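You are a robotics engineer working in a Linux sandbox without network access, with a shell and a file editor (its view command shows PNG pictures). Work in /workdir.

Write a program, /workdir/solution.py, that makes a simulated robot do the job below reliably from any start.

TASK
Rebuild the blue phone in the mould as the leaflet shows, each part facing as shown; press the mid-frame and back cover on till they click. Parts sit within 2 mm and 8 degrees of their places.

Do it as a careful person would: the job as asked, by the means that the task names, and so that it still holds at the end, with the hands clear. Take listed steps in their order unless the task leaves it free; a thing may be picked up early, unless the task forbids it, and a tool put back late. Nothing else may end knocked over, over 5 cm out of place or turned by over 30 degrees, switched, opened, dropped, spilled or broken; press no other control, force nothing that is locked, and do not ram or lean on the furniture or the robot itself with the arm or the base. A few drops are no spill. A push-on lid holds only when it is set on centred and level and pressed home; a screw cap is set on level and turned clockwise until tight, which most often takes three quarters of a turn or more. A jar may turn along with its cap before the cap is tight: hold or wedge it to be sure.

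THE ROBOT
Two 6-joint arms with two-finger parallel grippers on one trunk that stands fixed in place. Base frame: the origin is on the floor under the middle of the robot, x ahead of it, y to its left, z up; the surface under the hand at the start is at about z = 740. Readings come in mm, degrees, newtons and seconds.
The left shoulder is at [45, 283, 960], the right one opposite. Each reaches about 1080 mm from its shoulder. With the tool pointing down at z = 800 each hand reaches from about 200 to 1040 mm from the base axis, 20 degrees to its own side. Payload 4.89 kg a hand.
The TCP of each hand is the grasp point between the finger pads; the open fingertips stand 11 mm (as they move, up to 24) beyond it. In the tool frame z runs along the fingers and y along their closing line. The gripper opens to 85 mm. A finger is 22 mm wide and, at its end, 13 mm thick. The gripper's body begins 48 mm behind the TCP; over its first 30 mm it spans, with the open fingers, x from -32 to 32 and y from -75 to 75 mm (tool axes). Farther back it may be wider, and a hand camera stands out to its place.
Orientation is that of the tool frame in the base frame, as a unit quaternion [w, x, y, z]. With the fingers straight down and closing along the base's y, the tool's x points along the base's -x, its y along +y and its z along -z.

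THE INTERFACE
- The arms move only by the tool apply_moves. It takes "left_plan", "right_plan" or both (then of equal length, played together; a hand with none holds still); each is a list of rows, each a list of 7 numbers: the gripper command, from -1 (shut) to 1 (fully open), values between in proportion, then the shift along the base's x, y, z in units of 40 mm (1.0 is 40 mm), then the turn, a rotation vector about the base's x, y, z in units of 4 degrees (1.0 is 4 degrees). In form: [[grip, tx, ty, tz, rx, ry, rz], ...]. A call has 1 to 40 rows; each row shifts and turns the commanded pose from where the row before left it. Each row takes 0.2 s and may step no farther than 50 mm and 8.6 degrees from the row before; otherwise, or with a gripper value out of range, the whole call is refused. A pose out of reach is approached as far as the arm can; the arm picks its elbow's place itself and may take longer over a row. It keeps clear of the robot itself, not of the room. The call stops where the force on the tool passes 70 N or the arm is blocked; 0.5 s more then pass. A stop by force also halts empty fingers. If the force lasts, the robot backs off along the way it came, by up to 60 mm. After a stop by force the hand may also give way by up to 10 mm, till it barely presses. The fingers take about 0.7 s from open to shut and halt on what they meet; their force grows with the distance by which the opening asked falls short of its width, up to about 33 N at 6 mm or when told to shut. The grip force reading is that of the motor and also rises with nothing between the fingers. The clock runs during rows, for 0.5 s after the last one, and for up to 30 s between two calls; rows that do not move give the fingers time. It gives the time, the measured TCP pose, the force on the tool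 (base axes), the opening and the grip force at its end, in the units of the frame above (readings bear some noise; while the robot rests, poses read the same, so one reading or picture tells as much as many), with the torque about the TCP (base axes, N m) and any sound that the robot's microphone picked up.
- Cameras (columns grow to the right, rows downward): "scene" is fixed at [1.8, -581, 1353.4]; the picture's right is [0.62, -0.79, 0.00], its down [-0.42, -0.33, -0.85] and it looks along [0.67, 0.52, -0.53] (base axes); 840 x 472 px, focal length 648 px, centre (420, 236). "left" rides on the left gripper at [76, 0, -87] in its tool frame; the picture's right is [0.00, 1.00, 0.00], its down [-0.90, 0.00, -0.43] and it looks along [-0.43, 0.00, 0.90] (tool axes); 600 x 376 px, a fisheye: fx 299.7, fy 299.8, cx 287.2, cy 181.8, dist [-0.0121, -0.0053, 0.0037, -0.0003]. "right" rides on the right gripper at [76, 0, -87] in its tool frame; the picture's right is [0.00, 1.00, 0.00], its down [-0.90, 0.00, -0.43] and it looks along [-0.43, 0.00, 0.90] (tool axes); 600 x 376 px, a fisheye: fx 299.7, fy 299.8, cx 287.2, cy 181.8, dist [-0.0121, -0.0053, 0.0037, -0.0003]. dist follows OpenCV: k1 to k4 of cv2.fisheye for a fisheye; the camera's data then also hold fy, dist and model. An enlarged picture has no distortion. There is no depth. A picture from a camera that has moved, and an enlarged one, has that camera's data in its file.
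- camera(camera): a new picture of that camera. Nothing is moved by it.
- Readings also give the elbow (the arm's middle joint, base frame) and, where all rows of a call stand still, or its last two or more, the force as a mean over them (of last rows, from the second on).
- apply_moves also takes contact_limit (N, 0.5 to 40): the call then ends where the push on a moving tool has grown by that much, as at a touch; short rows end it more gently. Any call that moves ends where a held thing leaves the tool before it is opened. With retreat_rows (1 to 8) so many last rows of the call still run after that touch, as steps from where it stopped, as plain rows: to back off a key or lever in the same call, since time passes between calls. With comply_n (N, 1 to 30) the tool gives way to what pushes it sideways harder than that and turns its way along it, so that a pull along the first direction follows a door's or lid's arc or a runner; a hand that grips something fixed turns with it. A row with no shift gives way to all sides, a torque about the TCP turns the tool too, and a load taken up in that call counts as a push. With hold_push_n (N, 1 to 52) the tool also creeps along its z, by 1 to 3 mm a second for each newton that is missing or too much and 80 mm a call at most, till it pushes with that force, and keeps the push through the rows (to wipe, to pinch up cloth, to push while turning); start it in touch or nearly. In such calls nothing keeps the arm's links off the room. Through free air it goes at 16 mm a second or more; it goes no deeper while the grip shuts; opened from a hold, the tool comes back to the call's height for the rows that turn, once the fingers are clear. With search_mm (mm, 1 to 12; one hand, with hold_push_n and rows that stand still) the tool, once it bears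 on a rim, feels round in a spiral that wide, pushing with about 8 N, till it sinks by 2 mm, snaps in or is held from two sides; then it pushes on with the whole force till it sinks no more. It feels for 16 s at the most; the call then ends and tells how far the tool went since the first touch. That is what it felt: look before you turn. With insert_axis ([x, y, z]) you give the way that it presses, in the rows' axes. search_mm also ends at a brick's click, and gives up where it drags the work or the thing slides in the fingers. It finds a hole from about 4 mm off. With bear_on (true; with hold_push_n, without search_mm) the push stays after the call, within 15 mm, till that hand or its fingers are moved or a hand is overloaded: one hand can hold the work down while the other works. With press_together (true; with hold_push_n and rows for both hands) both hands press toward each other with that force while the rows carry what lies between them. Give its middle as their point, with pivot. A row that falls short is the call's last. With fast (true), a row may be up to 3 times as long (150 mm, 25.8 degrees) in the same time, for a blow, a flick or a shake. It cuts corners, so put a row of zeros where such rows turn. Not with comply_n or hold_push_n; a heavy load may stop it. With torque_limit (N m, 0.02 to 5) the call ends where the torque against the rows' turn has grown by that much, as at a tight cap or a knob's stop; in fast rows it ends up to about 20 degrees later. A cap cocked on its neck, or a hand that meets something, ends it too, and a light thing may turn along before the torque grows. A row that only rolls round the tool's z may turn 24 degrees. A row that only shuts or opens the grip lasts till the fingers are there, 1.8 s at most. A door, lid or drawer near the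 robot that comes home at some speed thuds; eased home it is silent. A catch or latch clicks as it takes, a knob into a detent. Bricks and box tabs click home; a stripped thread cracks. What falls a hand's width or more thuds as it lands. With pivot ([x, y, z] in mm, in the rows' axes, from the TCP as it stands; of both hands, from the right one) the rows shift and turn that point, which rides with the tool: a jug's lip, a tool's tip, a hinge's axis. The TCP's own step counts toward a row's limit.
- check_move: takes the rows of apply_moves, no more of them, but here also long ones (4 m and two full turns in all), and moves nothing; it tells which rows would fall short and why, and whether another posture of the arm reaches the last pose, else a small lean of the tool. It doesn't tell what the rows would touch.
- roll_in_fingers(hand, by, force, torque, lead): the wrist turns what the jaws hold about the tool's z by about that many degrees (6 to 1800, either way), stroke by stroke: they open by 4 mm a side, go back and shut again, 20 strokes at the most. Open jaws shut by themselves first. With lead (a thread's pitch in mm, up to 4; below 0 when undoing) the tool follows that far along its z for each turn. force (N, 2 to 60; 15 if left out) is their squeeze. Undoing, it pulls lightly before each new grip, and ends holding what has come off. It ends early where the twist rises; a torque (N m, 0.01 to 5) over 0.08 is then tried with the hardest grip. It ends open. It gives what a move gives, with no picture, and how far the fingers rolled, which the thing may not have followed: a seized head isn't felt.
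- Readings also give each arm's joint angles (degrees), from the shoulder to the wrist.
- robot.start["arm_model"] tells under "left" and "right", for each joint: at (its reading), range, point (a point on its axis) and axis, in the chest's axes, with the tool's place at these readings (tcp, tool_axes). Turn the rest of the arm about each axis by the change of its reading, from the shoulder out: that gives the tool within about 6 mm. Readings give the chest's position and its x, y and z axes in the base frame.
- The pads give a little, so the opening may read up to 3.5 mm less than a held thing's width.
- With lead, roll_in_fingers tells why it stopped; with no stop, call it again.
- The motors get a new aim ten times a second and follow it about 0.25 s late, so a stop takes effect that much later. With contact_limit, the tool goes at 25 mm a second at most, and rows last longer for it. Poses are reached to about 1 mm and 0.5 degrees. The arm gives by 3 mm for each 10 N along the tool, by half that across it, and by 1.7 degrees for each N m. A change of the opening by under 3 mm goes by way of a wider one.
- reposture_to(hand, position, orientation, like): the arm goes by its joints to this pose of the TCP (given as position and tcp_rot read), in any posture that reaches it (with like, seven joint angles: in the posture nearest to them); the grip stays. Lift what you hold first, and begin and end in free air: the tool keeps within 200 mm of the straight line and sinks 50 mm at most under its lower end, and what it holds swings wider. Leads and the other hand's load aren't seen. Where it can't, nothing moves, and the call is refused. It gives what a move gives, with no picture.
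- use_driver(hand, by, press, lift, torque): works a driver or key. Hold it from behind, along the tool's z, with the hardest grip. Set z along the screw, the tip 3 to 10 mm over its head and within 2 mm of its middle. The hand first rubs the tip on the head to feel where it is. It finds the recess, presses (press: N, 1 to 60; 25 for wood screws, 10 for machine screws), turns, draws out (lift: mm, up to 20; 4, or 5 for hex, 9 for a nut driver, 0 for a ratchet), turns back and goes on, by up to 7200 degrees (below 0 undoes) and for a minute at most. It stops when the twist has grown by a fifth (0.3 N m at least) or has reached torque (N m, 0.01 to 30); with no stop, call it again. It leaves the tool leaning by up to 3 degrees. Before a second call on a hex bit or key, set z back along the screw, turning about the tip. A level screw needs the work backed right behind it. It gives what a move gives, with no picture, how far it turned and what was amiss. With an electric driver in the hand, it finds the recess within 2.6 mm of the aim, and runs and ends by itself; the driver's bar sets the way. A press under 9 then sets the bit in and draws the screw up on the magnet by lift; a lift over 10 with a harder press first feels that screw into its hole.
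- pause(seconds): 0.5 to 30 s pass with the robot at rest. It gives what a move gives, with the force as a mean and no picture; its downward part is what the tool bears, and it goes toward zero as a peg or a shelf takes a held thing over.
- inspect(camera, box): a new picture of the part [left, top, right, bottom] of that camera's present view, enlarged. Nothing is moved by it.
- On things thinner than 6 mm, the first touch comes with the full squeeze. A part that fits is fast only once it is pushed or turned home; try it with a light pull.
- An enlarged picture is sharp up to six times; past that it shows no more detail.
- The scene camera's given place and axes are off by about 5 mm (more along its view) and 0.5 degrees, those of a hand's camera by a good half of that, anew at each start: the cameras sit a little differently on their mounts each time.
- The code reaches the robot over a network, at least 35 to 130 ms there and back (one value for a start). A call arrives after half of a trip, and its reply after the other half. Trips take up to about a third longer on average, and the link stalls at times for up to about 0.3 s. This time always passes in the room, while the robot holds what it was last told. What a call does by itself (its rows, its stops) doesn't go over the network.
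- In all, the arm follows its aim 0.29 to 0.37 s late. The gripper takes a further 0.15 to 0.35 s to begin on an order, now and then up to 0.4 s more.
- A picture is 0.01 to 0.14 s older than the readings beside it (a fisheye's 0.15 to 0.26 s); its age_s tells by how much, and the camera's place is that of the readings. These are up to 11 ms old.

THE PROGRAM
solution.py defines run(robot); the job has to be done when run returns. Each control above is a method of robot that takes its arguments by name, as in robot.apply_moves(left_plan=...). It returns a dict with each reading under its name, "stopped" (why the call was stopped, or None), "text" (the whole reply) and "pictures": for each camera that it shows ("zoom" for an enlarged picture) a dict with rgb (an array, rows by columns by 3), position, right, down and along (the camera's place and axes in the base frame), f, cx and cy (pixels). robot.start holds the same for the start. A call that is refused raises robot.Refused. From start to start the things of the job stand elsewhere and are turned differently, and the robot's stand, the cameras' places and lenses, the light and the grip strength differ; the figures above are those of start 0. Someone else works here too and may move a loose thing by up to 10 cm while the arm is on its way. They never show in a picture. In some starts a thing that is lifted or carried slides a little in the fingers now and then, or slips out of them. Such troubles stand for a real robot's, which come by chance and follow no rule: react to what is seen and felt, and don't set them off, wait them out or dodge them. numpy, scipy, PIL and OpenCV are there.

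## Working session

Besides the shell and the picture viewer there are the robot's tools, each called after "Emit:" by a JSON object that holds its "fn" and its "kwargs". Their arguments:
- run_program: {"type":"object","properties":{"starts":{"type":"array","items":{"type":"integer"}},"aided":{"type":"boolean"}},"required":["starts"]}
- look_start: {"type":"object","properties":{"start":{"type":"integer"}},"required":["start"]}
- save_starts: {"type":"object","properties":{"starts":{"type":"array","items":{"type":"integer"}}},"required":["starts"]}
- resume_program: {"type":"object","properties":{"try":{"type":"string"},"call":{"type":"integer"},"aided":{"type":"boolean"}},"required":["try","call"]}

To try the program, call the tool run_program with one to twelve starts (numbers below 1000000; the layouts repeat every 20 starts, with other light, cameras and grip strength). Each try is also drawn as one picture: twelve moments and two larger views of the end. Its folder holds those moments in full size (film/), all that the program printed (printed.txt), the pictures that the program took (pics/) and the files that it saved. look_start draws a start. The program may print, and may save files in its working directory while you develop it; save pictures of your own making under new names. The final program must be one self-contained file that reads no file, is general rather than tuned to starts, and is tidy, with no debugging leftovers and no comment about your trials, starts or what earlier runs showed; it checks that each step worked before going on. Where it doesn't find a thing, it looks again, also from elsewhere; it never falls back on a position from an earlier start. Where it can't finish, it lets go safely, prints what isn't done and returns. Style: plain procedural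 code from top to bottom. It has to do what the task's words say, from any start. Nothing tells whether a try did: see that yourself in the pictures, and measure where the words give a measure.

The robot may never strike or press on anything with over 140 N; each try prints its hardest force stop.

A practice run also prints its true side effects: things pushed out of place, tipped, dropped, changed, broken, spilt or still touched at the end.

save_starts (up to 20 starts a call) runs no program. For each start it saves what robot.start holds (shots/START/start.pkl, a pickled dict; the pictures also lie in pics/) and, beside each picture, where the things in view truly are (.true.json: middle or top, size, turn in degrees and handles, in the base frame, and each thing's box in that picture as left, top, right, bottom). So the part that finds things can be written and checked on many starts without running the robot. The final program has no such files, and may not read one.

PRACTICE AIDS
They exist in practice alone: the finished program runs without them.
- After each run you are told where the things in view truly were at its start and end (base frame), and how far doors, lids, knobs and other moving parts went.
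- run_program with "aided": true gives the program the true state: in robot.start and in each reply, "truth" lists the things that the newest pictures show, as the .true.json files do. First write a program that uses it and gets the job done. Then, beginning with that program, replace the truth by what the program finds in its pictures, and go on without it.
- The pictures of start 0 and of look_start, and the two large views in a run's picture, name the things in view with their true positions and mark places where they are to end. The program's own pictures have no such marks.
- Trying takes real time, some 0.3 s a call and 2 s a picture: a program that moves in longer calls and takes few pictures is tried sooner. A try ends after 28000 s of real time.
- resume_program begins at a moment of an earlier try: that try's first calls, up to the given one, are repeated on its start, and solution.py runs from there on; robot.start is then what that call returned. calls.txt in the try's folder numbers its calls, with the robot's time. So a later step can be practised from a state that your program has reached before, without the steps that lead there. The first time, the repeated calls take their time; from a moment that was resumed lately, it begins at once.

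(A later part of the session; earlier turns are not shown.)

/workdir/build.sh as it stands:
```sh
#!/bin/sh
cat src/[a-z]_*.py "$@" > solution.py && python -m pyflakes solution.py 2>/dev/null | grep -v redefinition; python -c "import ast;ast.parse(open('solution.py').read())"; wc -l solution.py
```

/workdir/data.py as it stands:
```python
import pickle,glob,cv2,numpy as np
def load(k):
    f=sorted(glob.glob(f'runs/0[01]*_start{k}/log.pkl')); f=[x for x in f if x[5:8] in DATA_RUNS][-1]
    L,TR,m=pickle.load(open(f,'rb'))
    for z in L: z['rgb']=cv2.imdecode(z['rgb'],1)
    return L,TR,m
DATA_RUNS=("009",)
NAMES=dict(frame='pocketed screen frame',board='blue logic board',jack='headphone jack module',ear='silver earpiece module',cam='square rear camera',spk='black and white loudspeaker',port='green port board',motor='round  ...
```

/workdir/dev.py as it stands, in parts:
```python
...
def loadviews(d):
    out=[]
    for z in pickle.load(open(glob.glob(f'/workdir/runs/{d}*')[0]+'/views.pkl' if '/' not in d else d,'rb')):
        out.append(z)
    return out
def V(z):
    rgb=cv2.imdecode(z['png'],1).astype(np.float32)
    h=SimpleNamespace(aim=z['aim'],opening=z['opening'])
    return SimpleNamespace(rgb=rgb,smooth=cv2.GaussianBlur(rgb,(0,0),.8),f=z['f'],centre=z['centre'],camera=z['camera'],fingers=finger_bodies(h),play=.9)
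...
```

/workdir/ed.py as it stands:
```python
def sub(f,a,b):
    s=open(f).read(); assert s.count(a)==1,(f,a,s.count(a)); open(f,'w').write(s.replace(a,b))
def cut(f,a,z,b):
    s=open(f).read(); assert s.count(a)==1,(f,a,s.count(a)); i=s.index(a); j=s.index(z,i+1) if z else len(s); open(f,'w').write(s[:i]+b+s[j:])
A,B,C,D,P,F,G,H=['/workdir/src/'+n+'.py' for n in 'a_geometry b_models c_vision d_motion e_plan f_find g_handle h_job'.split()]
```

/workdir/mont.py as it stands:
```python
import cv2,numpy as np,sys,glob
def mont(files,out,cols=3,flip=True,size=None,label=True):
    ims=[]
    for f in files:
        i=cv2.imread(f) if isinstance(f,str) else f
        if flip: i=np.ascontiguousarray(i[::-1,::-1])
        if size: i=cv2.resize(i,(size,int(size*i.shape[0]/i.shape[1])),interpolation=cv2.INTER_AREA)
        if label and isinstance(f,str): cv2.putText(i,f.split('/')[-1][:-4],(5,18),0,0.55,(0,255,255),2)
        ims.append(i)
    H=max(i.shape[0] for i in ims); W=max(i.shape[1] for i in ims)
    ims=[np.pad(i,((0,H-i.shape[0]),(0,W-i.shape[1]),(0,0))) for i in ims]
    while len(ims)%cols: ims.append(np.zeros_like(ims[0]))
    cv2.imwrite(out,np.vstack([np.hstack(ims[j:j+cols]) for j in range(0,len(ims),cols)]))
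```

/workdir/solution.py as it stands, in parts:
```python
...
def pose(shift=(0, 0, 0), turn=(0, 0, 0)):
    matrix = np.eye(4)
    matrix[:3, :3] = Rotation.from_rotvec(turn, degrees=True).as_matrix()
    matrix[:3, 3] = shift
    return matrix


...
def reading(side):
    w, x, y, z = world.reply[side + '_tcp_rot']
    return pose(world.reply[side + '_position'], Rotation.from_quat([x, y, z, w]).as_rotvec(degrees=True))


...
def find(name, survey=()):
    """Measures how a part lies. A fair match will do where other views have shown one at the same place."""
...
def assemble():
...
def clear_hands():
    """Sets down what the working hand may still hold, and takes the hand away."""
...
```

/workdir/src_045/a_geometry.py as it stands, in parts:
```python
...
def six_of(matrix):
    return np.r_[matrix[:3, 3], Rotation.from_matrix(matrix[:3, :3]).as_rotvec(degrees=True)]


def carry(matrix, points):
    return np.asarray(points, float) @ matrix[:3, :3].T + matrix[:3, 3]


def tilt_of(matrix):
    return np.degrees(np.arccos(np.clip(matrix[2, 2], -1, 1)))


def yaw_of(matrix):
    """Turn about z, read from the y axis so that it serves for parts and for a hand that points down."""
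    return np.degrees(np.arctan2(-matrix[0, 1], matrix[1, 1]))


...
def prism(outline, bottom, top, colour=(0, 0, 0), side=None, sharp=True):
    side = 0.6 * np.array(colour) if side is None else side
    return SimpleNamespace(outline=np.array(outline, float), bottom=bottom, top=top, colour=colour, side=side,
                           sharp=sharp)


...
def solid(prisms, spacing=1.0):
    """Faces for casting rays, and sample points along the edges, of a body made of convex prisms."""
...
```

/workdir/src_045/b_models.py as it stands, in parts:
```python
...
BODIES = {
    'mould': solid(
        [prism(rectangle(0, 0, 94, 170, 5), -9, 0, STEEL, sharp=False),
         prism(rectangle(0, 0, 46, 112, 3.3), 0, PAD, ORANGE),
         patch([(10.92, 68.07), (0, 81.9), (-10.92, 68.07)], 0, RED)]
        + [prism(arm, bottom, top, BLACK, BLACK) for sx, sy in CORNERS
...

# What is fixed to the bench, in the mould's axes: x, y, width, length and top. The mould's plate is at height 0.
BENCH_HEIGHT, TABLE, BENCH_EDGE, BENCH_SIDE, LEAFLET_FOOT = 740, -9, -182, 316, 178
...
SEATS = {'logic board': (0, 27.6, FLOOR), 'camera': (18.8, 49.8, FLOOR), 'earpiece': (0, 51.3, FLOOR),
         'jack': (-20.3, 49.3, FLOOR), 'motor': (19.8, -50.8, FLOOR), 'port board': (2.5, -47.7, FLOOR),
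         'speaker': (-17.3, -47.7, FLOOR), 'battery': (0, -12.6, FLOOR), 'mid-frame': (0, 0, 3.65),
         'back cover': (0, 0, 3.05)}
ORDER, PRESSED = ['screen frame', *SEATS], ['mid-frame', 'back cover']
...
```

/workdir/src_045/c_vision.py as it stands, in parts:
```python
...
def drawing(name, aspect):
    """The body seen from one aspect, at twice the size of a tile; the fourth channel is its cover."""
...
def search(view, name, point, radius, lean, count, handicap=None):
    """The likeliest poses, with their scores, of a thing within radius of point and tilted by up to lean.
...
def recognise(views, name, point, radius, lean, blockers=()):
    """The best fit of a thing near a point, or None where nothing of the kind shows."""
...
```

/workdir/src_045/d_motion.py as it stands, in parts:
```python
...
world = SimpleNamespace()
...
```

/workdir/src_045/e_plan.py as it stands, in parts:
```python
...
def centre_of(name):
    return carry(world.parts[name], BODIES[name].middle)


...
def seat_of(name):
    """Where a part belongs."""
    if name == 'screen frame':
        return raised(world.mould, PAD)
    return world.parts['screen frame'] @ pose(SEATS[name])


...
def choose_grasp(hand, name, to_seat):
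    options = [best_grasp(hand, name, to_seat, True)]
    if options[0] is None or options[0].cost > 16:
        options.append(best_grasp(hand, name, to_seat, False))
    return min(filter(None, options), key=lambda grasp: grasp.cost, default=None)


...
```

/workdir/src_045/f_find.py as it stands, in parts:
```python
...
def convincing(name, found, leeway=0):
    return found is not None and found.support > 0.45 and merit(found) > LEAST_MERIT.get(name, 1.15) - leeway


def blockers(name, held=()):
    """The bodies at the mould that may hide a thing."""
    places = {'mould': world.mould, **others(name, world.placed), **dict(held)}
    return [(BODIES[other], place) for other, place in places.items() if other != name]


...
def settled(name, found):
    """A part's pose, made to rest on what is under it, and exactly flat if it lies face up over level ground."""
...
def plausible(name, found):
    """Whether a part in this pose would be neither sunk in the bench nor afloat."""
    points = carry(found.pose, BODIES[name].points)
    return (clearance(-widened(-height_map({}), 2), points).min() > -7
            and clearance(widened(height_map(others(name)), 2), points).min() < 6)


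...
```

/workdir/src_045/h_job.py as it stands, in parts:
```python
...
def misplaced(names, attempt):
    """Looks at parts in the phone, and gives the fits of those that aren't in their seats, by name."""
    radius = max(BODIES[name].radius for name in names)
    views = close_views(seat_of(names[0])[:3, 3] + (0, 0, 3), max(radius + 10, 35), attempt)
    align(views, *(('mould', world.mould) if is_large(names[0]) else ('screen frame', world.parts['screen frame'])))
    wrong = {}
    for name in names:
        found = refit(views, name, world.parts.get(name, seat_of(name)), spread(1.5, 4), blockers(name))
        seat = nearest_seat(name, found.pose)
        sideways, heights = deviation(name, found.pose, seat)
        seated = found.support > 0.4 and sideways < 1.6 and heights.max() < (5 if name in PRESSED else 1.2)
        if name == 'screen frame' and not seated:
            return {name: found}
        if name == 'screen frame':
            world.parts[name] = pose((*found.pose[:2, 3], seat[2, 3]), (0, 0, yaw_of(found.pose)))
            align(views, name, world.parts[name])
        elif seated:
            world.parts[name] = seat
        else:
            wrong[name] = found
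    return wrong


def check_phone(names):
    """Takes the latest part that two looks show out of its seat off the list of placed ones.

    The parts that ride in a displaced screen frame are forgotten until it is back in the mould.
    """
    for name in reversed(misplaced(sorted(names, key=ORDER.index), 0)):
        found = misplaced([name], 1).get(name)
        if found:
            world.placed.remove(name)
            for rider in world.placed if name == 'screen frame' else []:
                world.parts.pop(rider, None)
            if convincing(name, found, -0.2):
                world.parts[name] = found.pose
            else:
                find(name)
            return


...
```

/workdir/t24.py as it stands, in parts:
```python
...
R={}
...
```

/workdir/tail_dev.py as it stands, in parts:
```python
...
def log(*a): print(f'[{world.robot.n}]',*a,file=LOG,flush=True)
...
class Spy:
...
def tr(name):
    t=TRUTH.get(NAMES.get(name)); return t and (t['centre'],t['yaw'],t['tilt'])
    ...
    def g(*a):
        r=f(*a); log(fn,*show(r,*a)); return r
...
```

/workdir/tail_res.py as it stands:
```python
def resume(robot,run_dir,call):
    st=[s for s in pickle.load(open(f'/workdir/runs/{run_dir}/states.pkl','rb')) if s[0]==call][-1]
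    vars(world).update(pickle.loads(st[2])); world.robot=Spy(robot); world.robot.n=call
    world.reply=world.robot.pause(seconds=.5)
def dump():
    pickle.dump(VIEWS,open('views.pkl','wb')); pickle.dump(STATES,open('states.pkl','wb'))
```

```bash
cd /workdir; cat src/c_vision.py
```

```text
# ---------------------------------------------------------------- vision
# A view is a picture without distortion: rgb, f, centre, the pose of the camera and how far that may be off (play).

TILE = 32
SPINS = np.arange(0, 360, 10)
AZIMUTHS = {0: 1, 15: 6, 30: 12, 45: 16, 60: 20, 75: 22, 90: 24, 110: 16, 130: 14, 150: 8, 180: 1}
ASPECTS = [pose(turn=(180, 0, 0)) @ pose(turn=(lean * np.cos(a), lean * np.sin(a), 0))
           for lean, count in AZIMUTHS.items() for a in np.arange(count) * 2 * np.pi / count]
TURNS = np.array([[(pose(turn=(0, 0, spin)) @ aspect)[:3, :3] for spin in SPINS] for aspect in ASPECTS])


def pixels(view, points):
    """Pixels of points that are given in the camera's axes."""
    return view.centre + view.f * points[..., :2] / points[..., 2:]


def sample(image, spots):
    spots = spots.astype(np.float32)
    return cv2.remap(image, spots[..., 0], spots[..., 1], cv2.INTER_LINEAR, borderMode=cv2.BORDER_REPLICATE)


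def in_picture(view, spots, border=2):
    return ((spots > border) & (spots < np.array(view.rgb.shape[1::-1]) - 1 - border)).all(-1)


def grid_rays(count, pitch):
    steps = (np.arange(count) - (count - 1) / 2) * pitch
    return np.dstack([*np.meshgrid(steps, steps), np.ones((count, count))])


def tones(rgb):
    """Brightness and two hues, each of which hardly depends on the exposure but for an offset."""
    red, green, blue = np.moveaxis(rgb, -1, 0)
    total = red + green + blue + 40
    return np.stack([np.log(total), 2.2 * (red - blue) / total, 2.2 * (2 * green - red - blue) / total], -1)


def edge_field(tone):
    """Edge directions as doubled angles, so that it doesn't matter which side is the brighter."""
    down, across = np.gradient(tone, axis=(-3, -2))
    xx, yy, xy = (across ** 2).sum(-1), (down ** 2).sum(-1), (across * down).sum(-1)
    return np.stack([xx - yy, 2 * xy], -1) / (xx + yy + 0.012)[..., None]


def pixel_size(body):
    return 2 * body.radius / (TILE - 4)


@lru_cache(maxsize=2 * len(ASPECTS))
def drawing(name, aspect):
    """The body seen from one aspect, at twice the size of a tile; the fourth channel is its cover."""
    body, distance = BODIES[name], 280.0
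    eye = inv(pose((0, 0, distance)) @ ASPECTS[aspect] @ pose(-body.middle))
    rays = grid_rays(2 * TILE, pixel_size(body) / 2 / distance).reshape(-1, 3)
    up = -eye[:3, 2] if eye[2, 2] > -0.6 else (0, 0, 1)
    depth, colour = cast(body, eye[:3, 3], rays @ eye[:3, :3].T, up)
    return (np.c_[colour, np.ones(len(rays))] * np.isfinite(depth)[:, None]).reshape(2 * TILE, -1, 4).astype(np.float32)


def templates(name, chosen):
    tiles = []
    for aspect, spin in chosen:
        turn = cv2.getRotationMatrix2D((TILE - 0.5, TILE - 0.5), -float(SPINS[spin]), 1)
        turned = cv2.warpAffine(drawing(name, aspect), turn, (2 * TILE, 2 * TILE))
        tiles.append(cv2.GaussianBlur(cv2.resize(turned, (TILE, TILE), interpolation=cv2.INTER_AREA), (3, 3), 0.6))
    tiles = np.array(tiles)
    cover = tiles[..., 3:]
    tone = tones(tiles[..., :3] + (1 - cover) * np.float32([150, 110, 150]))
    edges = edge_field(tone).reshape(len(tiles), -1)
    mask = (cover > 0.8).reshape(len(tiles), -1).astype(np.float32)
    mask /= np.maximum(mask.sum(1, keepdims=True), 1)
    tone = tone.reshape(len(tiles), -1, 3)
    mean = np.einsum('kp,kpc->kc', mask, tone)
    tone = tone - mean[:, None]
    return SimpleNamespace(mask=mask, mean=mean, tone=(tone * mask[..., None]).reshape(len(tiles), -1),
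                           spread=np.einsum('kp,kpc->k', mask, tone ** 2),
                           area=np.minimum(1, 4 * cover.sum((1, 2, 3)) / drawing(name, 0)[..., 3].sum()),
                           edges=edges / (edges ** 2).sum(1, keepdims=True))


def likeness(tone, edges, places, drawn):
    """How well each template matches the picture with its corner at each place."""
    windows, (rows, columns) = np.lib.stride_tricks.sliding_window_view, places.T
    seen = windows(tone, (TILE, TILE, 3))[rows, columns].reshape(len(rows), -1, 3)
    mean = np.stack([np.ascontiguousarray(seen[..., c]) @ drawn.mask.T for c in range(3)], -1)
    spread = np.einsum('npc,npc->np', seen, seen) @ drawn.mask.T - (mean ** 2).sum(-1)
    pattern = (2 * seen.reshape(len(rows), -1) @ drawn.tone.T + 0.02) / (spread + drawn.spread + 0.03)
    outline = windows(edges, (TILE, TILE, 2))[rows, columns].reshape(len(rows), -1) @ drawn.edges.T
    off = ((mean - drawn.mean) ** 2 * np.float32([0.5, 2, 2])).sum(-1)
    return 0.5 * pattern + 0.6 * outline - 0.6 * off / (1 + off) - 0.3 * (1 - drawn.area)


def batches(items, size):
    return np.array_split(items, len(items) // size + 1)


def search(view, name, point, radius, lean, count, handicap=None):
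    """The likeliest poses, with their scores, of a thing within radius of point and tilted by up to lean.

    A thin thing isn't looked for on its edge, where any line would match it. The function handicap tells how much less
    likely the thing is along rays from the camera.
    """
    body = BODIES[name]
    toward = carry(inv(view.camera), point)
    distance, gaze = norm(toward), swing([0, 0, 1], toward)
    pitch = pixel_size(body) / distance
    span = 2 * int(radius / pixel_size(body)) + TILE + 2
    rays = grid_rays(span, pitch)
    spots = pixels(view, carry(gaze, rays))
    tone = tones(sample(cv2.GaussianBlur(np.float32(view.rgb), (0, 0), 0.65 * pitch * view.f), spots))
    edges = edge_field(tone)
    gaze = view.camera @ gaze
    rises, thin = TURNS[..., 2] @ gaze[2, :3], body.size[2] < 0.2 * body.size[:2].min()
    chosen = np.argwhere((rises >= np.cos(np.radians(lean))) & (abs(rises) >= 0.5 * thin))
    inner = (slice(TILE // 2, 1 - TILE // 2),) * 2
    busy = cv2.blur(norm(edges, axis=-1), (TILE * 3 // 4,) * 2)[inner] > 0.12
    places = np.argwhere(busy & in_picture(view, spots)[inner])
    crowded = len(places) > 1500
    places = places[places.sum(1) % (1 + crowded) == 0]
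    rays = (rays[inner][tuple(places.T)] - (pitch / 2, pitch / 2, 0)) @ gaze[:3, :3].T
    odds = np.zeros(len(rays)) if handicap is None else -handicap(gaze[:3, 3], rays)
    kept = np.flatnonzero(odds > -1)
    if not len(kept):
        return []
    if crowded:
        flat = chosen[np.argsort(-abs(rises[tuple(chosen.T)]))]
        few = templates(name, np.r_[flat[:72], flat[72::len(flat) // 30]])
        rough = np.hstack([likeness(tone, edges, places[some], few).max(1) for some in batches(kept, 500)])
        kept = kept[np.argsort(-rough - odds[kept])[:500]]
    places, rays = places[kept], rays[kept]
    scores = np.hstack([likeness(tone, edges, places, templates(name, some)) for some in batches(chosen, 300)])
    scores += odds[kept, None]
    found = []
    for _ in range(count):
        place, k = np.unravel_index(scores.argmax(), scores.shape)
        guess = pose(gaze[:3, 3] + rays[place] * (point[2] - gaze[2, 3]) / rays[place, 2])
        guess[:3, :3] = gaze[:3, :3] @ TURNS[tuple(chosen[k])]
        found.append((scores[place, k], guess @ pose(-body.middle)))
        alike = (TURNS[tuple(chosen.T)] * TURNS[tuple(chosen[k])]).sum((1, 2)) > 1 + 2 * np.cos(np.radians(25))
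        scores[np.ix_(norm(places - places[place], axis=1) < TILE / 4, alike | (radius > 60))] = -9
    return found


def hidden(points, blockers):
    """Which points, in the camera's axes, lie behind one of the blockers, which are bodies with their poses there."""
    behind = np.zeros(len(points), bool)
    for body, place in blockers:
        eye = inv(place)
        behind |= cast(body, eye[:3, 3], points @ eye[:3, :3].T)[0] < 0.999
    return behind


def visible_edges(view, body, seen, blockers):
    """The edge points that show from the camera, with the step in colour across each (zero on the outline)."""
    eye, up = inv(seen)[:3, 3], (view.camera @ seen)[2, :3]
    rays = body.points - eye
    distance = norm(rays, axis=1)
    rays /= distance[:, None]
    across = np.cross(rays, body.tangents)
    across /= norm(across, axis=1)[:, None] + 1e-9
    (depth_a, colour_a), (depth_b, colour_b) = (cast(body, eye, rays + side * across / distance[:, None], up)
                                                for side in (0.12, -0.12))
    outline = np.isinf(depth_a) != np.isinf(depth_b)
    step = np.where(outline[:, None], 0, colour_a - colour_b)
    shows = (np.minimum(depth_a, depth_b) > distance - 1) & (outline | (norm(step, axis=1) > 12))
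    shows &= ~hidden(carry(seen, body.points), blockers)
    return body.points[shows], across[shows], step[shows] / (norm(step[shows], axis=1)[:, None] + 1e-9)


def match_edges(view, seen, edges, reach):
    """Looks within reach of each model edge for one in the picture; gives their offsets, weights and derivatives."""
    points, across, step = edges
    if not len(points):
        return np.zeros(0), np.zeros(0), np.zeros((0, 7))
    local = carry(seen, points)
    spots = pixels(view, local)
    normals = pixels(view, carry(seen, points + 0.01 * across)) - spots
    normals /= norm(normals, axis=1)[:, None] + 1e-12
    scale = view.f / local[:, 2]
    limit = max(2.0, reach * scale.mean())
    pitch = max(0.5, limit / 14)
    steps = np.arange(-20, 21) * pitch
    profile = sample(view.smooth, spots[:, None] + steps[:, None] * normals[:, None])
    slope = 3 * gaussian_filter1d(profile, 1.5, axis=1, order=1)
    strength = np.where(step.any(1)[:, None], np.einsum('nsc,nc->ns', slope, step), 0.7 * norm(slope, axis=2))
    middle = strength[:, 1:-1]
    peaks = np.sqrt(np.maximum(middle, 0)) * (middle >= strength[:, :-2]) * (middle > strength[:, 2:])
    peaks *= (abs(steps[1:-1]) <= limit) * np.exp(-0.5 * (steps[1:-1] / limit) ** 2)
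    rows, best = np.arange(len(points)), peaks.argmax(1)
    before, top, after = (strength[rows, best + k] for k in range(3))
    offsets = (steps[best + 1] + pitch * np.clip(0.5 * (before - after) / (before - 2 * top + after - 1e-9), -1, 1))
    weights = np.clip((peaks[rows, best] ** 2 - 2) / 12, 0, 1)
    push = np.c_[normals, -(normals * local[:, :2]).sum(1) / local[:, 2]] @ seen[:3, :3]
    slopes = np.c_[push, np.radians(np.cross(points, push)), (push * points).sum(1)]
    inside = in_picture(view, spots, 4)
    return (offsets / scale)[inside], weights[inside], slopes[inside]


def fit(views, name, guess, doubt, reach, blockers=()):
    """Fits a thing's edges to some views, from a guessed pose with the covariance doubt (in the thing's axes).

    The pose holds for the last view's camera; the others may be off by their play, and the model by a little in size.
    Also gives the share of the visible edges that the pictures bear out (support) and how well the colours match.
    """
    body, place, size = BODIES[name], guess, 4 + 3 * len(views)
    blocked = [[(other, inv(view.camera) @ at) for other, at in [*blockers, *view.fingers]] for view in views]
    belief = np.eye(size) / views[0].play ** 2
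    belief[:6, :6], belief[6, 6] = inv(doubt), (body.radius / 0.04) ** 2
    shifts, supports, edges, swell = np.zeros((len(views), 3)), np.zeros(len(views)), {}, 0
    for stage in range(9):
        rows = []
        for i, view in enumerate(views):
            seen = inv(view.camera) @ place @ pose(shifts[i])
            fine = max(0.25, 2 * seen[2, 3] / view.f)
            width = fine * max(1, reach / fine) ** max(0, 1 - stage / 6)
            if stage % 3 == 0:
                edges[i] = visible_edges(view, body, seen, blocked[i])
            offsets, weights, slopes = match_edges(view, seen, edges[i], width)
            misses = (offsets - swell * slopes[:, 6]) / (0.6 * fine)
            supports[i] = weights @ np.exp(-0.5 * misses ** 2) / max(len(offsets), 12)
            slopes = np.hstack([slopes] + [slopes[:, :3] * (i == k) for k in range(len(views) - 1)])
            rows.append(np.c_[offsets / width, weights * 40 / max(40, len(offsets)), slopes / width])
        rows = np.vstack(rows)
        offsets, weights, slopes = rows[:, 0], rows[:, 1], rows[:, 2:]
        pull = belief @ np.r_[six_of(inv(place) @ guess), 0, -shifts[:-1].ravel()]
        change = np.zeros(size)
        for _ in range(3):
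            trust = 25 * weights / (1 + ((offsets - slopes @ change) / 0.3) ** 2)
            information = slopes.T @ (trust[:, None] * slopes) + belief
            change = np.linalg.solve(information, slopes.T @ (trust * offsets) + pull)
        place, swell = place @ pose_of(change[:6]), change[6]
        shifts[:-1] += change[7:].reshape(-1, 3)
    colours = [colour_match(view, body, inv(view.camera) @ place @ pose(shift), others)
               for view, shift, others in zip(views, shifts, blocked)]
    return SimpleNamespace(pose=place, support=supports.mean(), colour=np.mean(colours), views=views)


def colour_match(view, body, seen, blockers):
    """How well the body's colours match the picture where it should show, from about 0 to 1."""
    toward = carry(seen, body.middle)
    rays = carry(swing([0, 0, 1], toward), grid_rays(48, body.radius / 23 / norm(toward)).reshape(-1, 3))
    eye = inv(seen)
    depth, colour = cast(body, eye[:3, 3], rays @ eye[:3, :3].T, (view.camera @ seen)[2, :3])
    shows = np.isfinite(depth) & in_picture(view, pixels(view, rays))
    shows[shows] = ~hidden(rays[shows] * depth[shows, None], blockers)
    if shows.sum() < 20:
        return 0.0
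    expected, found = tones(colour[shows]), tones(sample(view.smooth, pixels(view, rays[shows])[None])[0])
    off = ((expected.mean(0) - found.mean(0)) ** 2 @ [0.5, 2, 2])
    expected, found = expected - expected.mean(0), found - found.mean(0)
    pattern = (2 * (expected * found).sum(1).mean() + 0.03) / ((expected ** 2 + found ** 2).sum(1).mean() + 0.03)
    return pattern - off / (1 + off)


def spread(shift, turn):
    return np.diag(np.r_[np.broadcast_to(shift, 3), np.broadcast_to(turn, 3)] ** 2.0)


def merit(result):
    return result.support + result.colour


def refit(views, name, guess, doubt, blockers=()):
    """The best of fits that reach ever farther from the guess; the farther, the better it has to be."""
    fits = [(fit(views, name, guess, doubt, reach, blockers), reach) for reach in (1, 2.5, 4.5)]
    return max(fits, key=lambda pair: merit(pair[0]) - 0.025 * pair[1])[0]


def crossing(views, points):
    """Where the rays from the views' cameras through these points come closest, and by how much each misses it."""
    rays = [point - view.camera[:3, 3] for view, point in zip(views, points)]
    across = [1.0001 * np.eye(3) - np.outer(ray, ray) / (ray @ ray) for ray in rays]
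    middle = np.linalg.solve(sum(across), sum(matrix @ point for matrix, point in zip(across, points)))
    return middle, [matrix @ (middle - point) for matrix, point in zip(across, points)]


def recognise(views, name, point, radius, lean, blockers=()):
    """The best fit of a thing near a point, or None where nothing of the kind shows."""
    body, fits = BODIES[name], []
    roughs = [[fit([view], name, guess, spread(6, 12), 1.3 * pixel_size(body))
               for _, guess in search(view, name, point, radius, lean, 3)] for view in views]
    if not all(roughs):
        return None
    for i, rough in [(i, rough) for i in range(len(views)) for rough in roughs[i]]:
        middles = [carry((rough if k == i else max(roughs[k], key=merit)).pose, body.middle) for k in range(len(views))]
        middle, misses = crossing(views, middles)
        agreeing = [SimpleNamespace(**{**vars(view), 'camera': pose(miss.clip(-2.5, 2.5)) @ view.camera})
                    for view, miss in zip(views, misses)]
        fits.append(fit(agreeing, name, pose(middle - middles[i]) @ rough.pose, spread(2, 10), 1.5, blockers))
    best = max(fits, key=merit)
    fits += [fit(best.views, name, best.pose @ pose(turn=(0, 0, spin)), spread(2, 10), reach, blockers)
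             for spin, reach in ((0, 3), (90, 1.5), (180, 1.5), (270, 1.5))]
    return max(fits, key=merit)
```

```bash
cd /workdir; python - <<'E'
from ed import *
sub(B,"""# What is fixed to the bench""","""BARE_FRAME = BODIES['screen frame'].prisms

# What is fixed to the bench""")
sub(H,'''def check_phone(names):
    """Takes the latest part that two looks show out of its seat off the list of placed ones.

    The parts that ride in a displaced screen frame are forgotten until it is back in the mould.
    """
    for name in reversed(misplaced(sorted(names, key=ORDER.index), 0)):
        found = misplaced([name], 1).get(name)
        if found:
            world.placed.remove(name)
            for rider in world.placed if name == 'screen frame' else []:
                world.parts.pop(rider, None)
''','''def model_frame(riders):
    """Makes the screen frame and these parts in their seats count as one thing."""
    prisms = list(BARE_FRAME)
    for name in riders:
        *spot, z = SEATS[name]
        prisms += [prism(piece.outline + spot, piece.bottom + z, piece.top + z, piece.colour, piece.side, piece.sharp)
                   for piece in BODIES[name].prisms]
        del world.parts[name]
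    BODIES['screen frame'] = solid(prisms, 3)
    drawing.cache_clear()


def check_phone(names):
    """Takes the latest part that two looks show out of its seat off the list of placed ones.

    The parts that ride in a displaced screen frame count as pieces of it until it is back in the mould.
    """
    model_frame([])
    world.parts.update({name: seat_of(name) for name in world.placed if name not in world.parts})
    for name in reversed(misplaced(sorted(names, key=ORDER.index), 0)):
        found = misplaced([name], 1).get(name)
        if found:
            world.placed.remove(name)
            if name == 'screen frame':
                model_frame(world.placed)
''')
sub(H,"world.parts.get(name, seat_of(name))","world.parts[name]")
E
awk 'length>120{print FILENAME": "FNR}' src/*.py
cat > t41.py <<'E'
from dev import *
import re
for d in ('045_start58','045_start52'):
    L=loadviews(d); log=open(f'runs/{d}/log.txt').read().split('\n')
    k=max(i for i,l in enumerate(log) if "misplaced ['screen frame']" in l)
    print(log[k]); R=[l for l in log[k:] if 'recognise' in l]
    done=set()
    for l in R[:6]:
        v=int(re.search(r' v (\d+)',l)[1])
        if v in done: continue
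        done.add(v); print(l[:200])
        z=L[v]; world.mould=z['mould']; world.parts=dict(z['parts']); world.placed=list(z['placed'])
        for n in world.placed: world.parts[n]=np.eye(4)
        model_frame(world.placed); t=time.time(); n='screen frame'
        f=recognise([V(L[v]),V(L[v+1])],n,z['point'],0.7*BODIES[n].radius,60,blockers(n))
        print('   ->',f and (round(f.support,2),round(f.colour,2),convincing(n,f),plausible(n,f),carry(f.pose,BODIES[n].middle),round(yaw_of(f.pose),1),round(tilt_of(f.pose),1)),f'{time.time()-t:.0f}s',flush=True)
        if f and len(done)==1:
            world.parts[n]=settled(n,f); print('   settled',six_of(inv(world.mould)@world.parts[n]),tilt_of(world.parts[n]))
            h=SimpleNamespace(side='left',sign=1); world.failed=[]; g=choose_grasp(h,n,True); print('   grasp',g and {k:round(float(v),1) for k,v in vars(g).items() if k not in ('pose','seat')},g and g.seat is not None)
E
timeout 400 python t41.py; cat tail_res.py x8.py
```

```text
[551] misplaced ['screen frame']
[555]   recognise v 208 screen frame s0.15 c0.16 [516.63 -54.87 756.16] yaw 92.4 tilt 35.1 ([500.0, -2.0, 760.0], -93.0, 1)
   -> (np.float64(0.7), np.float64(0.79), np.True_, np.True_, array([500.15,  -1.49, 761.74]), np.float64(-92.5), np.float64(1.5)) 17s
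   settled [ 1.13 10.1   8.54  1.5  -0.32 -2.28] 1.5324204405179098
   grasp {'width': 56.0, 'pitch': 0.0, 'roll': 0.0, 'slide': 0.0, 'rise': 0.0, 'bite': 4.0, 'length': 19.9, 'grounded': 0.0, 'cramp': 0.0, 'leaflet': 0.0, 'flush': 0.0, 'cost': 1.8} True
[561]   recognise v 211 screen frame s0.11 c0.14 [526.77  52.12 745.93] yaw 85.2 tilt 39.7 ([500.0, -2.0, 760.0], -93.0, 1)
   -> (np.float64(0.15), np.float64(0.09), np.False_, np.False_, array([469.07,  23.27, 805.17]), np.float64(74.1), np.float64(44.1)) 18s
[565]   recognise v 213 screen frame s0.13 c0.16 [544.78  -9.6  750.8 ] yaw 4.2 tilt 44.6 ([500.0, -2.0, 760.0], -93.0, 1)
   -> (np.float64(0.49), np.float64(0.61), np.False_, np.True_, array([500.47,  -4.9 , 758.25]), np.float64(-92.4), np.float64(1.8)) 17s
[691] misplaced ['screen frame']
[695]   recognise v 244 screen frame s0.08 c0.12 [459.82 -43.45 732.58] yaw 92.7 tilt 44.3 ([451.0, -12.0, 760.0], -85.0, 2)
   -> (np.float64(0.68), np.float64(0.78), np.True_, np.True_, array([450.99, -12.79, 761.48]), np.float64(-85.2), np.float64(1.4)) 15s
   settled [ 12.26 -39.18   8.28  -0.81  -1.19   4.47] 1.438358416454571
   grasp {'width': 56.0, 'pitch': 0.0, 'roll': 0.0, 'slide': 0.0, 'rise': 0.5, 'bite': 3.5, 'length': 19.9, 'grounded': 0.0, 'cramp': 0.3, 'leaflet': 0.0, 'flush': 0.0, 'cost': 2.1} True
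[701]   recognise v 247 screen frame s0.15 c0.16 [476.29 -35.52 731.82] yaw -0.2 tilt 58.8 ([451.0, -12.0, 760.0], -85.0, 2)
   -> (np.float64(0.32), np.float64(0.19), np.False_, np.False_, array([474.24, -27.21, 750.9 ]), np.float64(-87.3), np.float64(70.7)) 16s
[705]   recognise v 249 screen frame s0.13 c0.12 [454.78 -30.54 783.14] yaw -143.2 tilt 50.7 ([451.0, -12.0, 760.0], -85.0, 2)
   -> (np.float64(0.65), np.float64(0.79), np.True_, np.True_, array([449.24, -12.36, 760.47]), np.float64(-85.1), np.float64(1.8)) 15s


def resume(robot,run_dir,call):
    st=[s for s in pickle.load(open(f'/workdir/runs/{run_dir}/states.pkl','rb')) if s[0]==call][-1]
    vars(world).update(pickle.loads(st[2])); world.robot=Spy(robot); world.robot.n=call
    world.reply=world.robot.pause(seconds=.5)
def dump():
    pickle.dump(VIEWS,open('views.pkl','wb')); pickle.dump(STATES,open('states.pkl','wb'))


def run(robot):
    resume(robot,'035_start51',290)
    DROPS.update({'mid-frame':[(-45,-30,5),(-42,25,-3),(-46,3,0)],'back cover':[(-45,-25,3)]})
    try:
        check_phone(world.placed)
        assemble()
    finally: dump(); log('END',[(n,tr(n)) for n in ORDER])
```

```bash
cd /workdir; cat > x9.py <<'E'


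def run(robot):
    resume(robot,'045_start58',527); world.robot.n=543
    for h in (world.hand,world.idle): h.aim=reading(h.side)
    world.hand.asked=85; world.hand.opening=85
    world.parts['mid-frame']=pose((519.7,245.5,749),(0,0,-78.8))
    try:
        find('mid-frame')
        check_phone(world.placed)
        assemble(); print('rebuilt')
    except Trouble as t: print('Stopped',t)
    finally: clear_hands(); dump(); log('END',[(n,tr(n)) for n in ORDER])
E
./build.sh && cp solution.py cand_046.py; ./build.sh tail_dev.py tail_res.py x9.py; sed -n 541,546p runs/045_start58/calls.txt | cut -c1-160
```

```text
1561 solution.py
1662 solution.py
541 1469.9 s inspect
542 1474.3 s apply_moves
543 1474.4 s inspect
544 1483.0 s apply_moves
545 1483.1 s inspect
546 1487.2 s apply_moves
```

Emit:
{"fn": "resume_program", "kwargs": {"try": "045_start58", "call": 543, "aided": true}}

```text
start 58: the program ran to its end; ended at 3203 s after 371 calls; force stops 0; side effects: none; picture: runs/046_start58/film.png
truly, at the start (base frame, mm): pocketed screen frame middle [370.0, 86.0, 751.0], turned -131.0 degrees; blue logic board middle [506.0, -141.0, 745.0], turned 123.0 degrees; headphone jack module middle [498.0, -295.0, 742.0], turned -144.0 degrees; silver earpiece module middle [474.0, 110.0, 745.0], turned 158.0 degrees; square rear camera middle [642.0, 39.0, 743.0], turned 11.0 degrees; black and white loudspeaker middle [370.0, -104.0, 742.0], turned -37.0 degrees; green port board middle [617.0, -110.0, 742.0], turned -158.0 degrees; round vibration motor middle [404.0, -134.0, 745.0], turned 53.0 degrees; yellow-banded battery middle [551.0, 315.0, 742.0], turned 63.0 degrees; small mid-frame middle [394.0, 305.0, 743.0], turned -95.0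 degrees; blue back cover middle [582.0, 171.0, 752.0], turned 146.0 degrees; leaflet middle [786.0, -48.0, 873.0], turned -86.0 degrees; wiring chart middle [774.0, 640.0, 873.0], turned -90.0 degrees; orange narrow plug middle [427.0, 418.0, 743.0], turned -90.0 degrees; label feeder middle [411.0, -440.0, 777.0], turned -90.0 degrees; label middle [371.0, -440.0, 815.0], turned -90.0 degrees
truly, at the end (base frame, mm): pocketed screen frame middle [491.0, -5.0, 760.0], turned -90.0 degrees; blue logic board middle [519.0, -9.0, 764.0], turned -88.0 degrees; headphone jack module middle [497.0, -296.0, 742.0], turned -144.0 degrees; silver earpiece module middle [541.0, -6.0, 762.0], turned -90.0 degrees; square rear camera middle [643.0, 35.0, 743.0], turned 11.0 degrees; black and white loudspeaker middle [371.0, -104.0, 742.0], turned -36.0 degrees; green port board middle [618.0, -113.0, 742.0], turned -158.0 degrees; round vibration motor middle [440.0, -25.0, 763.0], turned 67.0 degrees; yellow-banded battery middle [478.0, -5.0, 762.0], turned -90.0 degrees; small mid-frame middle [406.0, 33.0, 755.0], turned -81.0 degrees; blue back cover middle [582.0, 171.0, 752.0], turned 146.0 degrees; label middle [371.0, -440.0, 815.0], turned -90.0 degrees; white narrow plug middle [427.0, 548.0, 743.0], turned -90.0 degrees; mailer left back ear middle [429.0, -640.0, 741.0], turned to 0.0 degrees (shut 90.0, open 0.0); label feeder middle [411.0, -440.0, 777.0], turned -90.0 degrees; mailer left lid wing middle [515.0, -652.0, 741.0], turned to 0.0 degrees (shut 90.0, open 0.0)
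truly, parts that move: mailer left back ear turns from 90 (shut) to 0 (open) degrees: 0 at the start, 0 to 0 on the way, 0 at the end; mailer left lid wing turns from 90 (shut) to 0 (open) degrees: 0 at the start, 0 to 0 on the way, 0 at the end; mailer left wall top turns from 90 (shut) to 0 (open) degrees: 0 at the start, 0 to 0 on the way, 0 at the end; mailer left inner wall turns from 90 (shut) to 0 (open) degrees: 0 at the start, 0 to 0 on the way, 0 at the end
Stopped the screen frame was not found
```

```bash
cd /workdir; grep -E "====|\] find|misplaced|recognise|\] pick|lay_down|bring_to_seat .*height" runs/046_start58/log.txt | cut -c1-190 | head -50; grep -c recognise runs/046_start58/log.txt; uptime
```

```text
[547]   recognise v 0 mid-frame s0.19 c0.28 [534.87 315.24 677.72] yaw 90.3 tilt 24.2 ([406.0, 33.0, 755.0], -81.0, 25)
[547]   recognise v 0 mid-frame s0.31 c0.61 [552.88 293.49 723.5 ] yaw 90.4 tilt 169.9 ([406.0, 33.0, 755.0], -81.0, 25)
[553]   recognise v 3 mid-frame s0.16 c0.27 [522.15 293.5  718.57] yaw 90.3 tilt 16.5 ([406.0, 33.0, 755.0], -81.0, 25)
[553]   recognise v 3 mid-frame s0.17 c0.52 [575.3  286.03 727.98] yaw -89.4 tilt 147.8 ([406.0, 33.0, 755.0], -81.0, 25)
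[557]   recognise v 5 mid-frame s0.39 c0.24 [656.76 310.27 693.68] yaw -60.2 tilt 74.6 ([406.0, 33.0, 755.0], -81.0, 25)
[557]   recognise v 5 mid-frame s0.32 c0.60 [593.58 286.14 734.24] yaw -89.6 tilt 179.2 ([406.0, 33.0, 755.0], -81.0, 25)
[561]   recognise v 7 mid-frame s0.09 c0.24 [559.97 305.56 795.76] yaw 88.8 tilt 55.0 ([406.0, 33.0, 755.0], -81.0, 25)
[561]   recognise v 7 mid-frame s0.52 c0.48 [570.75 286.96 749.96] yaw 90.3 tilt 180.0 ([406.0, 33.0, 755.0], -81.0, 25)
[582]   recognise v 17 mid-frame s0.84 c0.93 [405.09  33.12 755.71] yaw -81.1 tilt 24.7 ([406.0, 33.0, 755.0], -81.0, 25)
[582] find mid-frame [405.25  33.09 754.98] yaw -81.1 tilt 24.7 ([406.0, 33.0, 755.0], -81.0, 25) cpu 66
[586]     misplaced v 19 screen frame s0.44 c0.28 [ 2.9   1.11  1.09 -0.14 -2.83 -0.11] ([491.0, -5.0, 760.0], -90.0, 3)
[586]       dev misplaced screen frame side 2.92 h -0.43..2.60 [ 2.72  0.62  1.09 -0.14 -2.83 -0.09]
[586] misplaced ['screen frame']
[590]     misplaced v 21 screen frame s0.39 c0.24 [ 2.71  1.04  0.93  0.06 -2.51 -0.1 ] ([491.0, -5.0, 760.0], -90.0, 3)
[590]       dev misplaced screen frame side 2.70 h -0.35..2.21 [ 2.54  0.54  0.93  0.06 -2.51 -0.08]
[590] misplaced ['screen frame']
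[594]   recognise v 23 screen frame s0.52 c0.57 [491.22  -5.36 760.42] yaw -90.3 tilt 2.7 ([491.0, -5.0, 760.0], -90.0, 3)
[594]   recognise v 23 screen frame s0.52 c0.57 [491.22  -5.36 760.42] yaw -90.3 tilt 2.7 ([491.0, -5.0, 760.0], -90.0, 3)
[600]   recognise v 26 screen frame s0.28 c0.44 [492.09 -11.48 753.59] yaw -91.8 tilt 16.5 ([491.0, -5.0, 760.0], -90.0, 3)
[600]   recognise v 26 screen frame s0.47 c0.36 [512.35 -33.28 719.03] yaw -87.4 tilt 154.6 ([491.0, -5.0, 760.0], -90.0, 3)
[604]   recognise v 28 screen frame s0.20 c0.09 [475.99  -3.66 746.77] yaw 96.3 tilt 22.0 ([491.0, -5.0, 760.0], -90.0, 3)
[604]   recognise v 28 screen frame s0.30 c0.22 [468.55 -40.2  793.13] yaw 91.0 tilt 139.4 ([491.0, -5.0, 760.0], -90.0, 3)
[608]   recognise v 30 screen frame s0.15 c0.22 [492.01  -0.65 769.58] yaw -87.2 tilt 22.1 ([491.0, -5.0, 760.0], -90.0, 3)
[608]   recognise v 30 screen frame s0.34 c0.46 [540.3   60.95 722.94] yaw 84.2 tilt 137.2 ([491.0, -5.0, 760.0], -90.0, 3)
[631]   recognise v 40 screen frame s0.02 c0.17 [313.54 276.58 748.19] yaw -87.5 tilt 18.4 ([491.0, -5.0, 760.0], -90.0, 3)
[631]   recognise v 40 screen frame s0.34 c0.79 [405.44 276.59 685.8 ] yaw 90.3 tilt 156.1 ([491.0, -5.0, 760.0], -90.0, 3)
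[635]   recognise v 42 screen frame s0.03 c0.29 [297.96 181.55 727.24] yaw -124.0 tilt 54.8 ([491.0, -5.0, 760.0], -90.0, 3)
[635]   recognise v 42 screen frame s0.38 c0.40 [329.94 182.76 718.59] yaw -179.6 tilt 157.5 ([491.0, -5.0, 760.0], -90.0, 3)
[639]   recognise v 44 screen frame s0.05 c-0.02 [466.38 297.22 669.82] yaw 90.5 tilt 8.3 ([491.0, -5.0, 760.0], -90.0, 3)
[639]   recognise v 44 screen frame s0.36 c0.21 [433.73 282.93 760.67] yaw 90.2 tilt 168.6 ([491.0, -5.0, 760.0], -90.0, 3)
[649]   recognise v 48 screen frame s0.08 c0.10 [643.26 319.01 712.16] yaw 101.6 tilt 69.3 ([491.0, -5.0, 760.0], -90.0, 3)
[649]   recognise v 48 screen frame s0.43 c0.64 [620.64 292.45 750.27] yaw -89.8 tilt 170.0 ([491.0, -5.0, 760.0], -90.0, 3)
[653]   recognise v 50 screen frame s0.03 c0.07 [695.29 181.92 761.37] yaw 46.1 tilt 10.8 ([491.0, -5.0, 760.0], -90.0, 3)
[653]   recognise v 50 screen frame s0.06 c0.50 [686.55 186.96 650.04] yaw 175.5 tilt 152.7 ([491.0, -5.0, 760.0], -90.0, 3)
[657]   recognise v 52 screen frame s0.10 c0.19 [721.84 148.73 724.7 ] yaw 110.5 tilt 62.9 ([491.0, -5.0, 760.0], -90.0, 3)
[657]   recognise v 52 screen frame s0.24 c0.30 [661.04 151.47 735.11] yaw -7.4 tilt 143.1 ([491.0, -5.0, 760.0], -90.0, 3)
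[663]   recognise v 55 screen frame s0.44 c0.53 [489.19  -5.86 762.69] yaw -89.8 tilt 2.4 ([491.0, -5.0, 760.0], -90.0, 3)
[663]   recognise v 55 screen frame s0.50 c0.52 [500.44 -65.26 705.15] yaw -89.4 tilt 142.7 ([491.0, -5.0, 760.0], -90.0, 3)
[667]   recognise v 57 screen frame s0.12 c0.06 [460.34 -10.12 794.17] yaw -91.4 tilt 21.4 ([491.0, -5.0, 760.0], -90.0, 3)
[667]   recognise v 57 screen frame s0.49 c0.37 [499.14 -55.04 747.48] yaw -90.0 tilt 136.9 ([491.0, -5.0, 760.0], -90.0, 3)
[671]   recognise v 59 screen frame s0.14 c0.10 [503.51 -22.95 793.33] yaw -113.6 tilt 42.9 ([491.0, -5.0, 760.0], -90.0, 3)
[671]   recognise v 59 screen frame s0.39 c0.26 [521.36 -58.6  756.73] yaw -89.9 tilt 131.2 ([491.0, -5.0, 760.0], -90.0, 3)
[693]   recognise v 69 screen frame s0.05 c0.05 [562.52 301.7  689.67] yaw 69.0 tilt 74.5 ([491.0, -5.0, 760.0], -90.0, 3)
[693]   recognise v 69 screen frame s0.17 c0.69 [571.11 283.5  699.82] yaw -90.1 tilt 156.9 ([491.0, -5.0, 760.0], -90.0, 3)
[697]   recognise v 71 screen frame s0.13 c0.14 [503.71 324.87 736.56] yaw 104.0 tilt 78.1 ([491.0, -5.0, 760.0], -90.0, 3)
[697]   recognise v 71 screen frame s0.31 c0.56 [529.51 289.79 746.59] yaw -87.3 tilt 165.8 ([491.0, -5.0, 760.0], -90.0, 3)
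[702]   recognise v 73 screen frame s0.02 c0.07 [ 494.93 -307.06  737.  ] yaw -0.3 tilt 7.3 ([491.0, -5.0, 760.0], -90.0, 3)
[702]   recognise v 73 screen frame s0.38 c0.64 [ 463.91 -281.53  700.64] yaw -90.2 tilt 173.8 ([491.0, -5.0, 760.0], -90.0, 3)
[711]   recognise v 77 screen frame s0.07 c0.08 [610.35 305.04 642.67] yaw -82.3 tilt 72.3 ([491.0, -5.0, 760.0], -90.0, 3)
[711]   recognise v 77 screen frame s0.49 c0.74 [593.11 291.75 746.81] yaw 90.1 tilt 169.9 ([491.0, -5.0, 760.0], -90.0, 3)
99
 03:19:05 up 11:01,  0 users,  load average: 0.01, 0.21, 0.36
```

```bash
cd /workdir; cp -r src src_046; ./build.sh; cmp solution.py cand_046.py && echo same; python -m pyflakes solution.py; awk 'length>120{print FNR}' solution.py; grep -n -E "open\(|pickle|truth|print\(" solution.py; tail -135 solution.py | head -75
```

```text
1561 solution.py
same
514:# A hand's aim is the pose that it was last sent to, which is closer to the truth than a single reading.
1480:def footprint(name):
1489:            or any(cv2.intersectConvexConvex(footprint(name), footprint(other))[0] > 20 for other in below))
1558:        print('The phone is rebuilt.')
1560:        print(f'Stopped: {trouble}. Not done:', ', '.join(name for name in ORDER if name not in world.placed))
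    radius = max(BODIES[name].radius for name in names)
    views = close_views(seat_of(names[0])[:3, 3] + (0, 0, 3), max(radius + 10, 35), attempt)
    align(views, *(('mould', world.mould) if is_large(names[0]) else ('screen frame', world.parts['screen frame'])))
    wrong = {}
    for name in names:
        found = refit(views, name, world.parts[name], spread(1.5, 4), blockers(name))
        seat = nearest_seat(name, found.pose)
        sideways, heights = deviation(name, found.pose, seat)
        seated = found.support > 0.4 and sideways < 1.6 and heights.max() < (5 if name in PRESSED else 1.2)
        if name == 'screen frame' and not seated:
            return {name: found}
        if name == 'screen frame':
            world.parts[name] = pose((*found.pose[:2, 3], seat[2, 3]), (0, 0, yaw_of(found.pose)))
            align(views, name, world.parts[name])
        elif seated:
            world.parts[name] = seat
        else:
            wrong[name] = found
    return wrong


def model_frame(riders):
    """Makes the screen frame and these parts in their seats count as one thing."""
    prisms = list(BARE_FRAME)
    for name in riders:
        *spot, z = SEATS[name]
        prisms += [prism(piece.outline + spot, piece.bottom + z, piece.top + z, piece.colour, piece.side, piece.sharp)
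                   for piece in BODIES[name].prisms]
        del world.parts[name]
    BODIES['screen frame'] = solid(prisms, 3)
    drawing.cache_clear()


def check_phone(names):
    """Takes the latest part that two looks show out of its seat off the list of placed ones.

    The parts that ride in a displaced screen frame count as pieces of it until it is back in the mould.
    """
    model_frame([])
    world.parts.update({name: seat_of(name) for name in world.placed if name not in world.parts})
    for name in reversed(misplaced(sorted(names, key=ORDER.index), 0)):
        found = misplaced([name], 1).get(name)
        if found:
            world.placed.remove(name)
            if name == 'screen frame':
                model_frame(world.placed)
            if convincing(name, found, -0.2):
                world.parts[name] = found.pose
            else:
                find(name)
            return


def footprint(name):
    return cv2.convexHull(np.float32(carry(world.parts[name], hull_points(name))[:, :2]))


def in_the_way(name):
    """Whether a loose part lies on the mould or on another part."""
    x, y, z = on_bench(carry(world.parts[name], hull_points(name))).T
    below = [other for other in others(name) if centre_of(other)[2] < centre_of(name)[2]]
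    return (((abs(x) < 48) & (abs(y) < 80) & (z > 1)).any()
            or any(cv2.intersectConvexConvex(footprint(name), footprint(other))[0] > 20 for other in below))


def put_aside(name):
    for _ in range(ATTEMPTS):
        if not in_the_way(name):
            return
        move_part(name, False)
    raise Trouble(f'the {name} could not be put aside')


def prepare():
    """Finds the mould and the parts, calibrates both hands and clears the mould."""
python3.13: No module named pyflakes
```

```bash
cd /workdir; python - <<'E'
import ast,builtins,re
src=open('solution.py').read(); t=ast.parse(src)
loads={n.id for n in ast.walk(t) if isinstance(n,ast.Name) and isinstance(n.ctx,ast.Load)}
defs=set()
for n in ast.walk(t):
    if isinstance(n,(ast.FunctionDef,ast.ClassDef)): defs.add(n.name)
    elif isinstance(n,ast.Name) and not isinstance(n.ctx,ast.Load): defs.add(n.id)
    elif isinstance(n,ast.arg): defs.add(n.arg)
    elif isinstance(n,ast.alias): defs.add((n.asname or n.name).split('.')[0])
    elif isinstance(n,ast.ExceptHandler) and n.name: defs.add(n.name)
print('unused',defs-loads); print('undefined',loads-defs-set(dir(builtins)))
for f in [n for n in t.body if isinstance(n,ast.FunctionDef)]:
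    L={n.id for n in ast.walk(f) if isinstance(n,ast.Name) and isinstance(n.ctx,ast.Load)}
    S={n.id for n in ast.walk(f) if isinstance(n,ast.Name) and isinstance(n.ctx,ast.Store)}|{a.arg for a in f.args.args}
    if S-L-{'_'}: print(f.name,S-L-{'_'})
E
```

```text
unused {'run', '_'}
undefined set()
```

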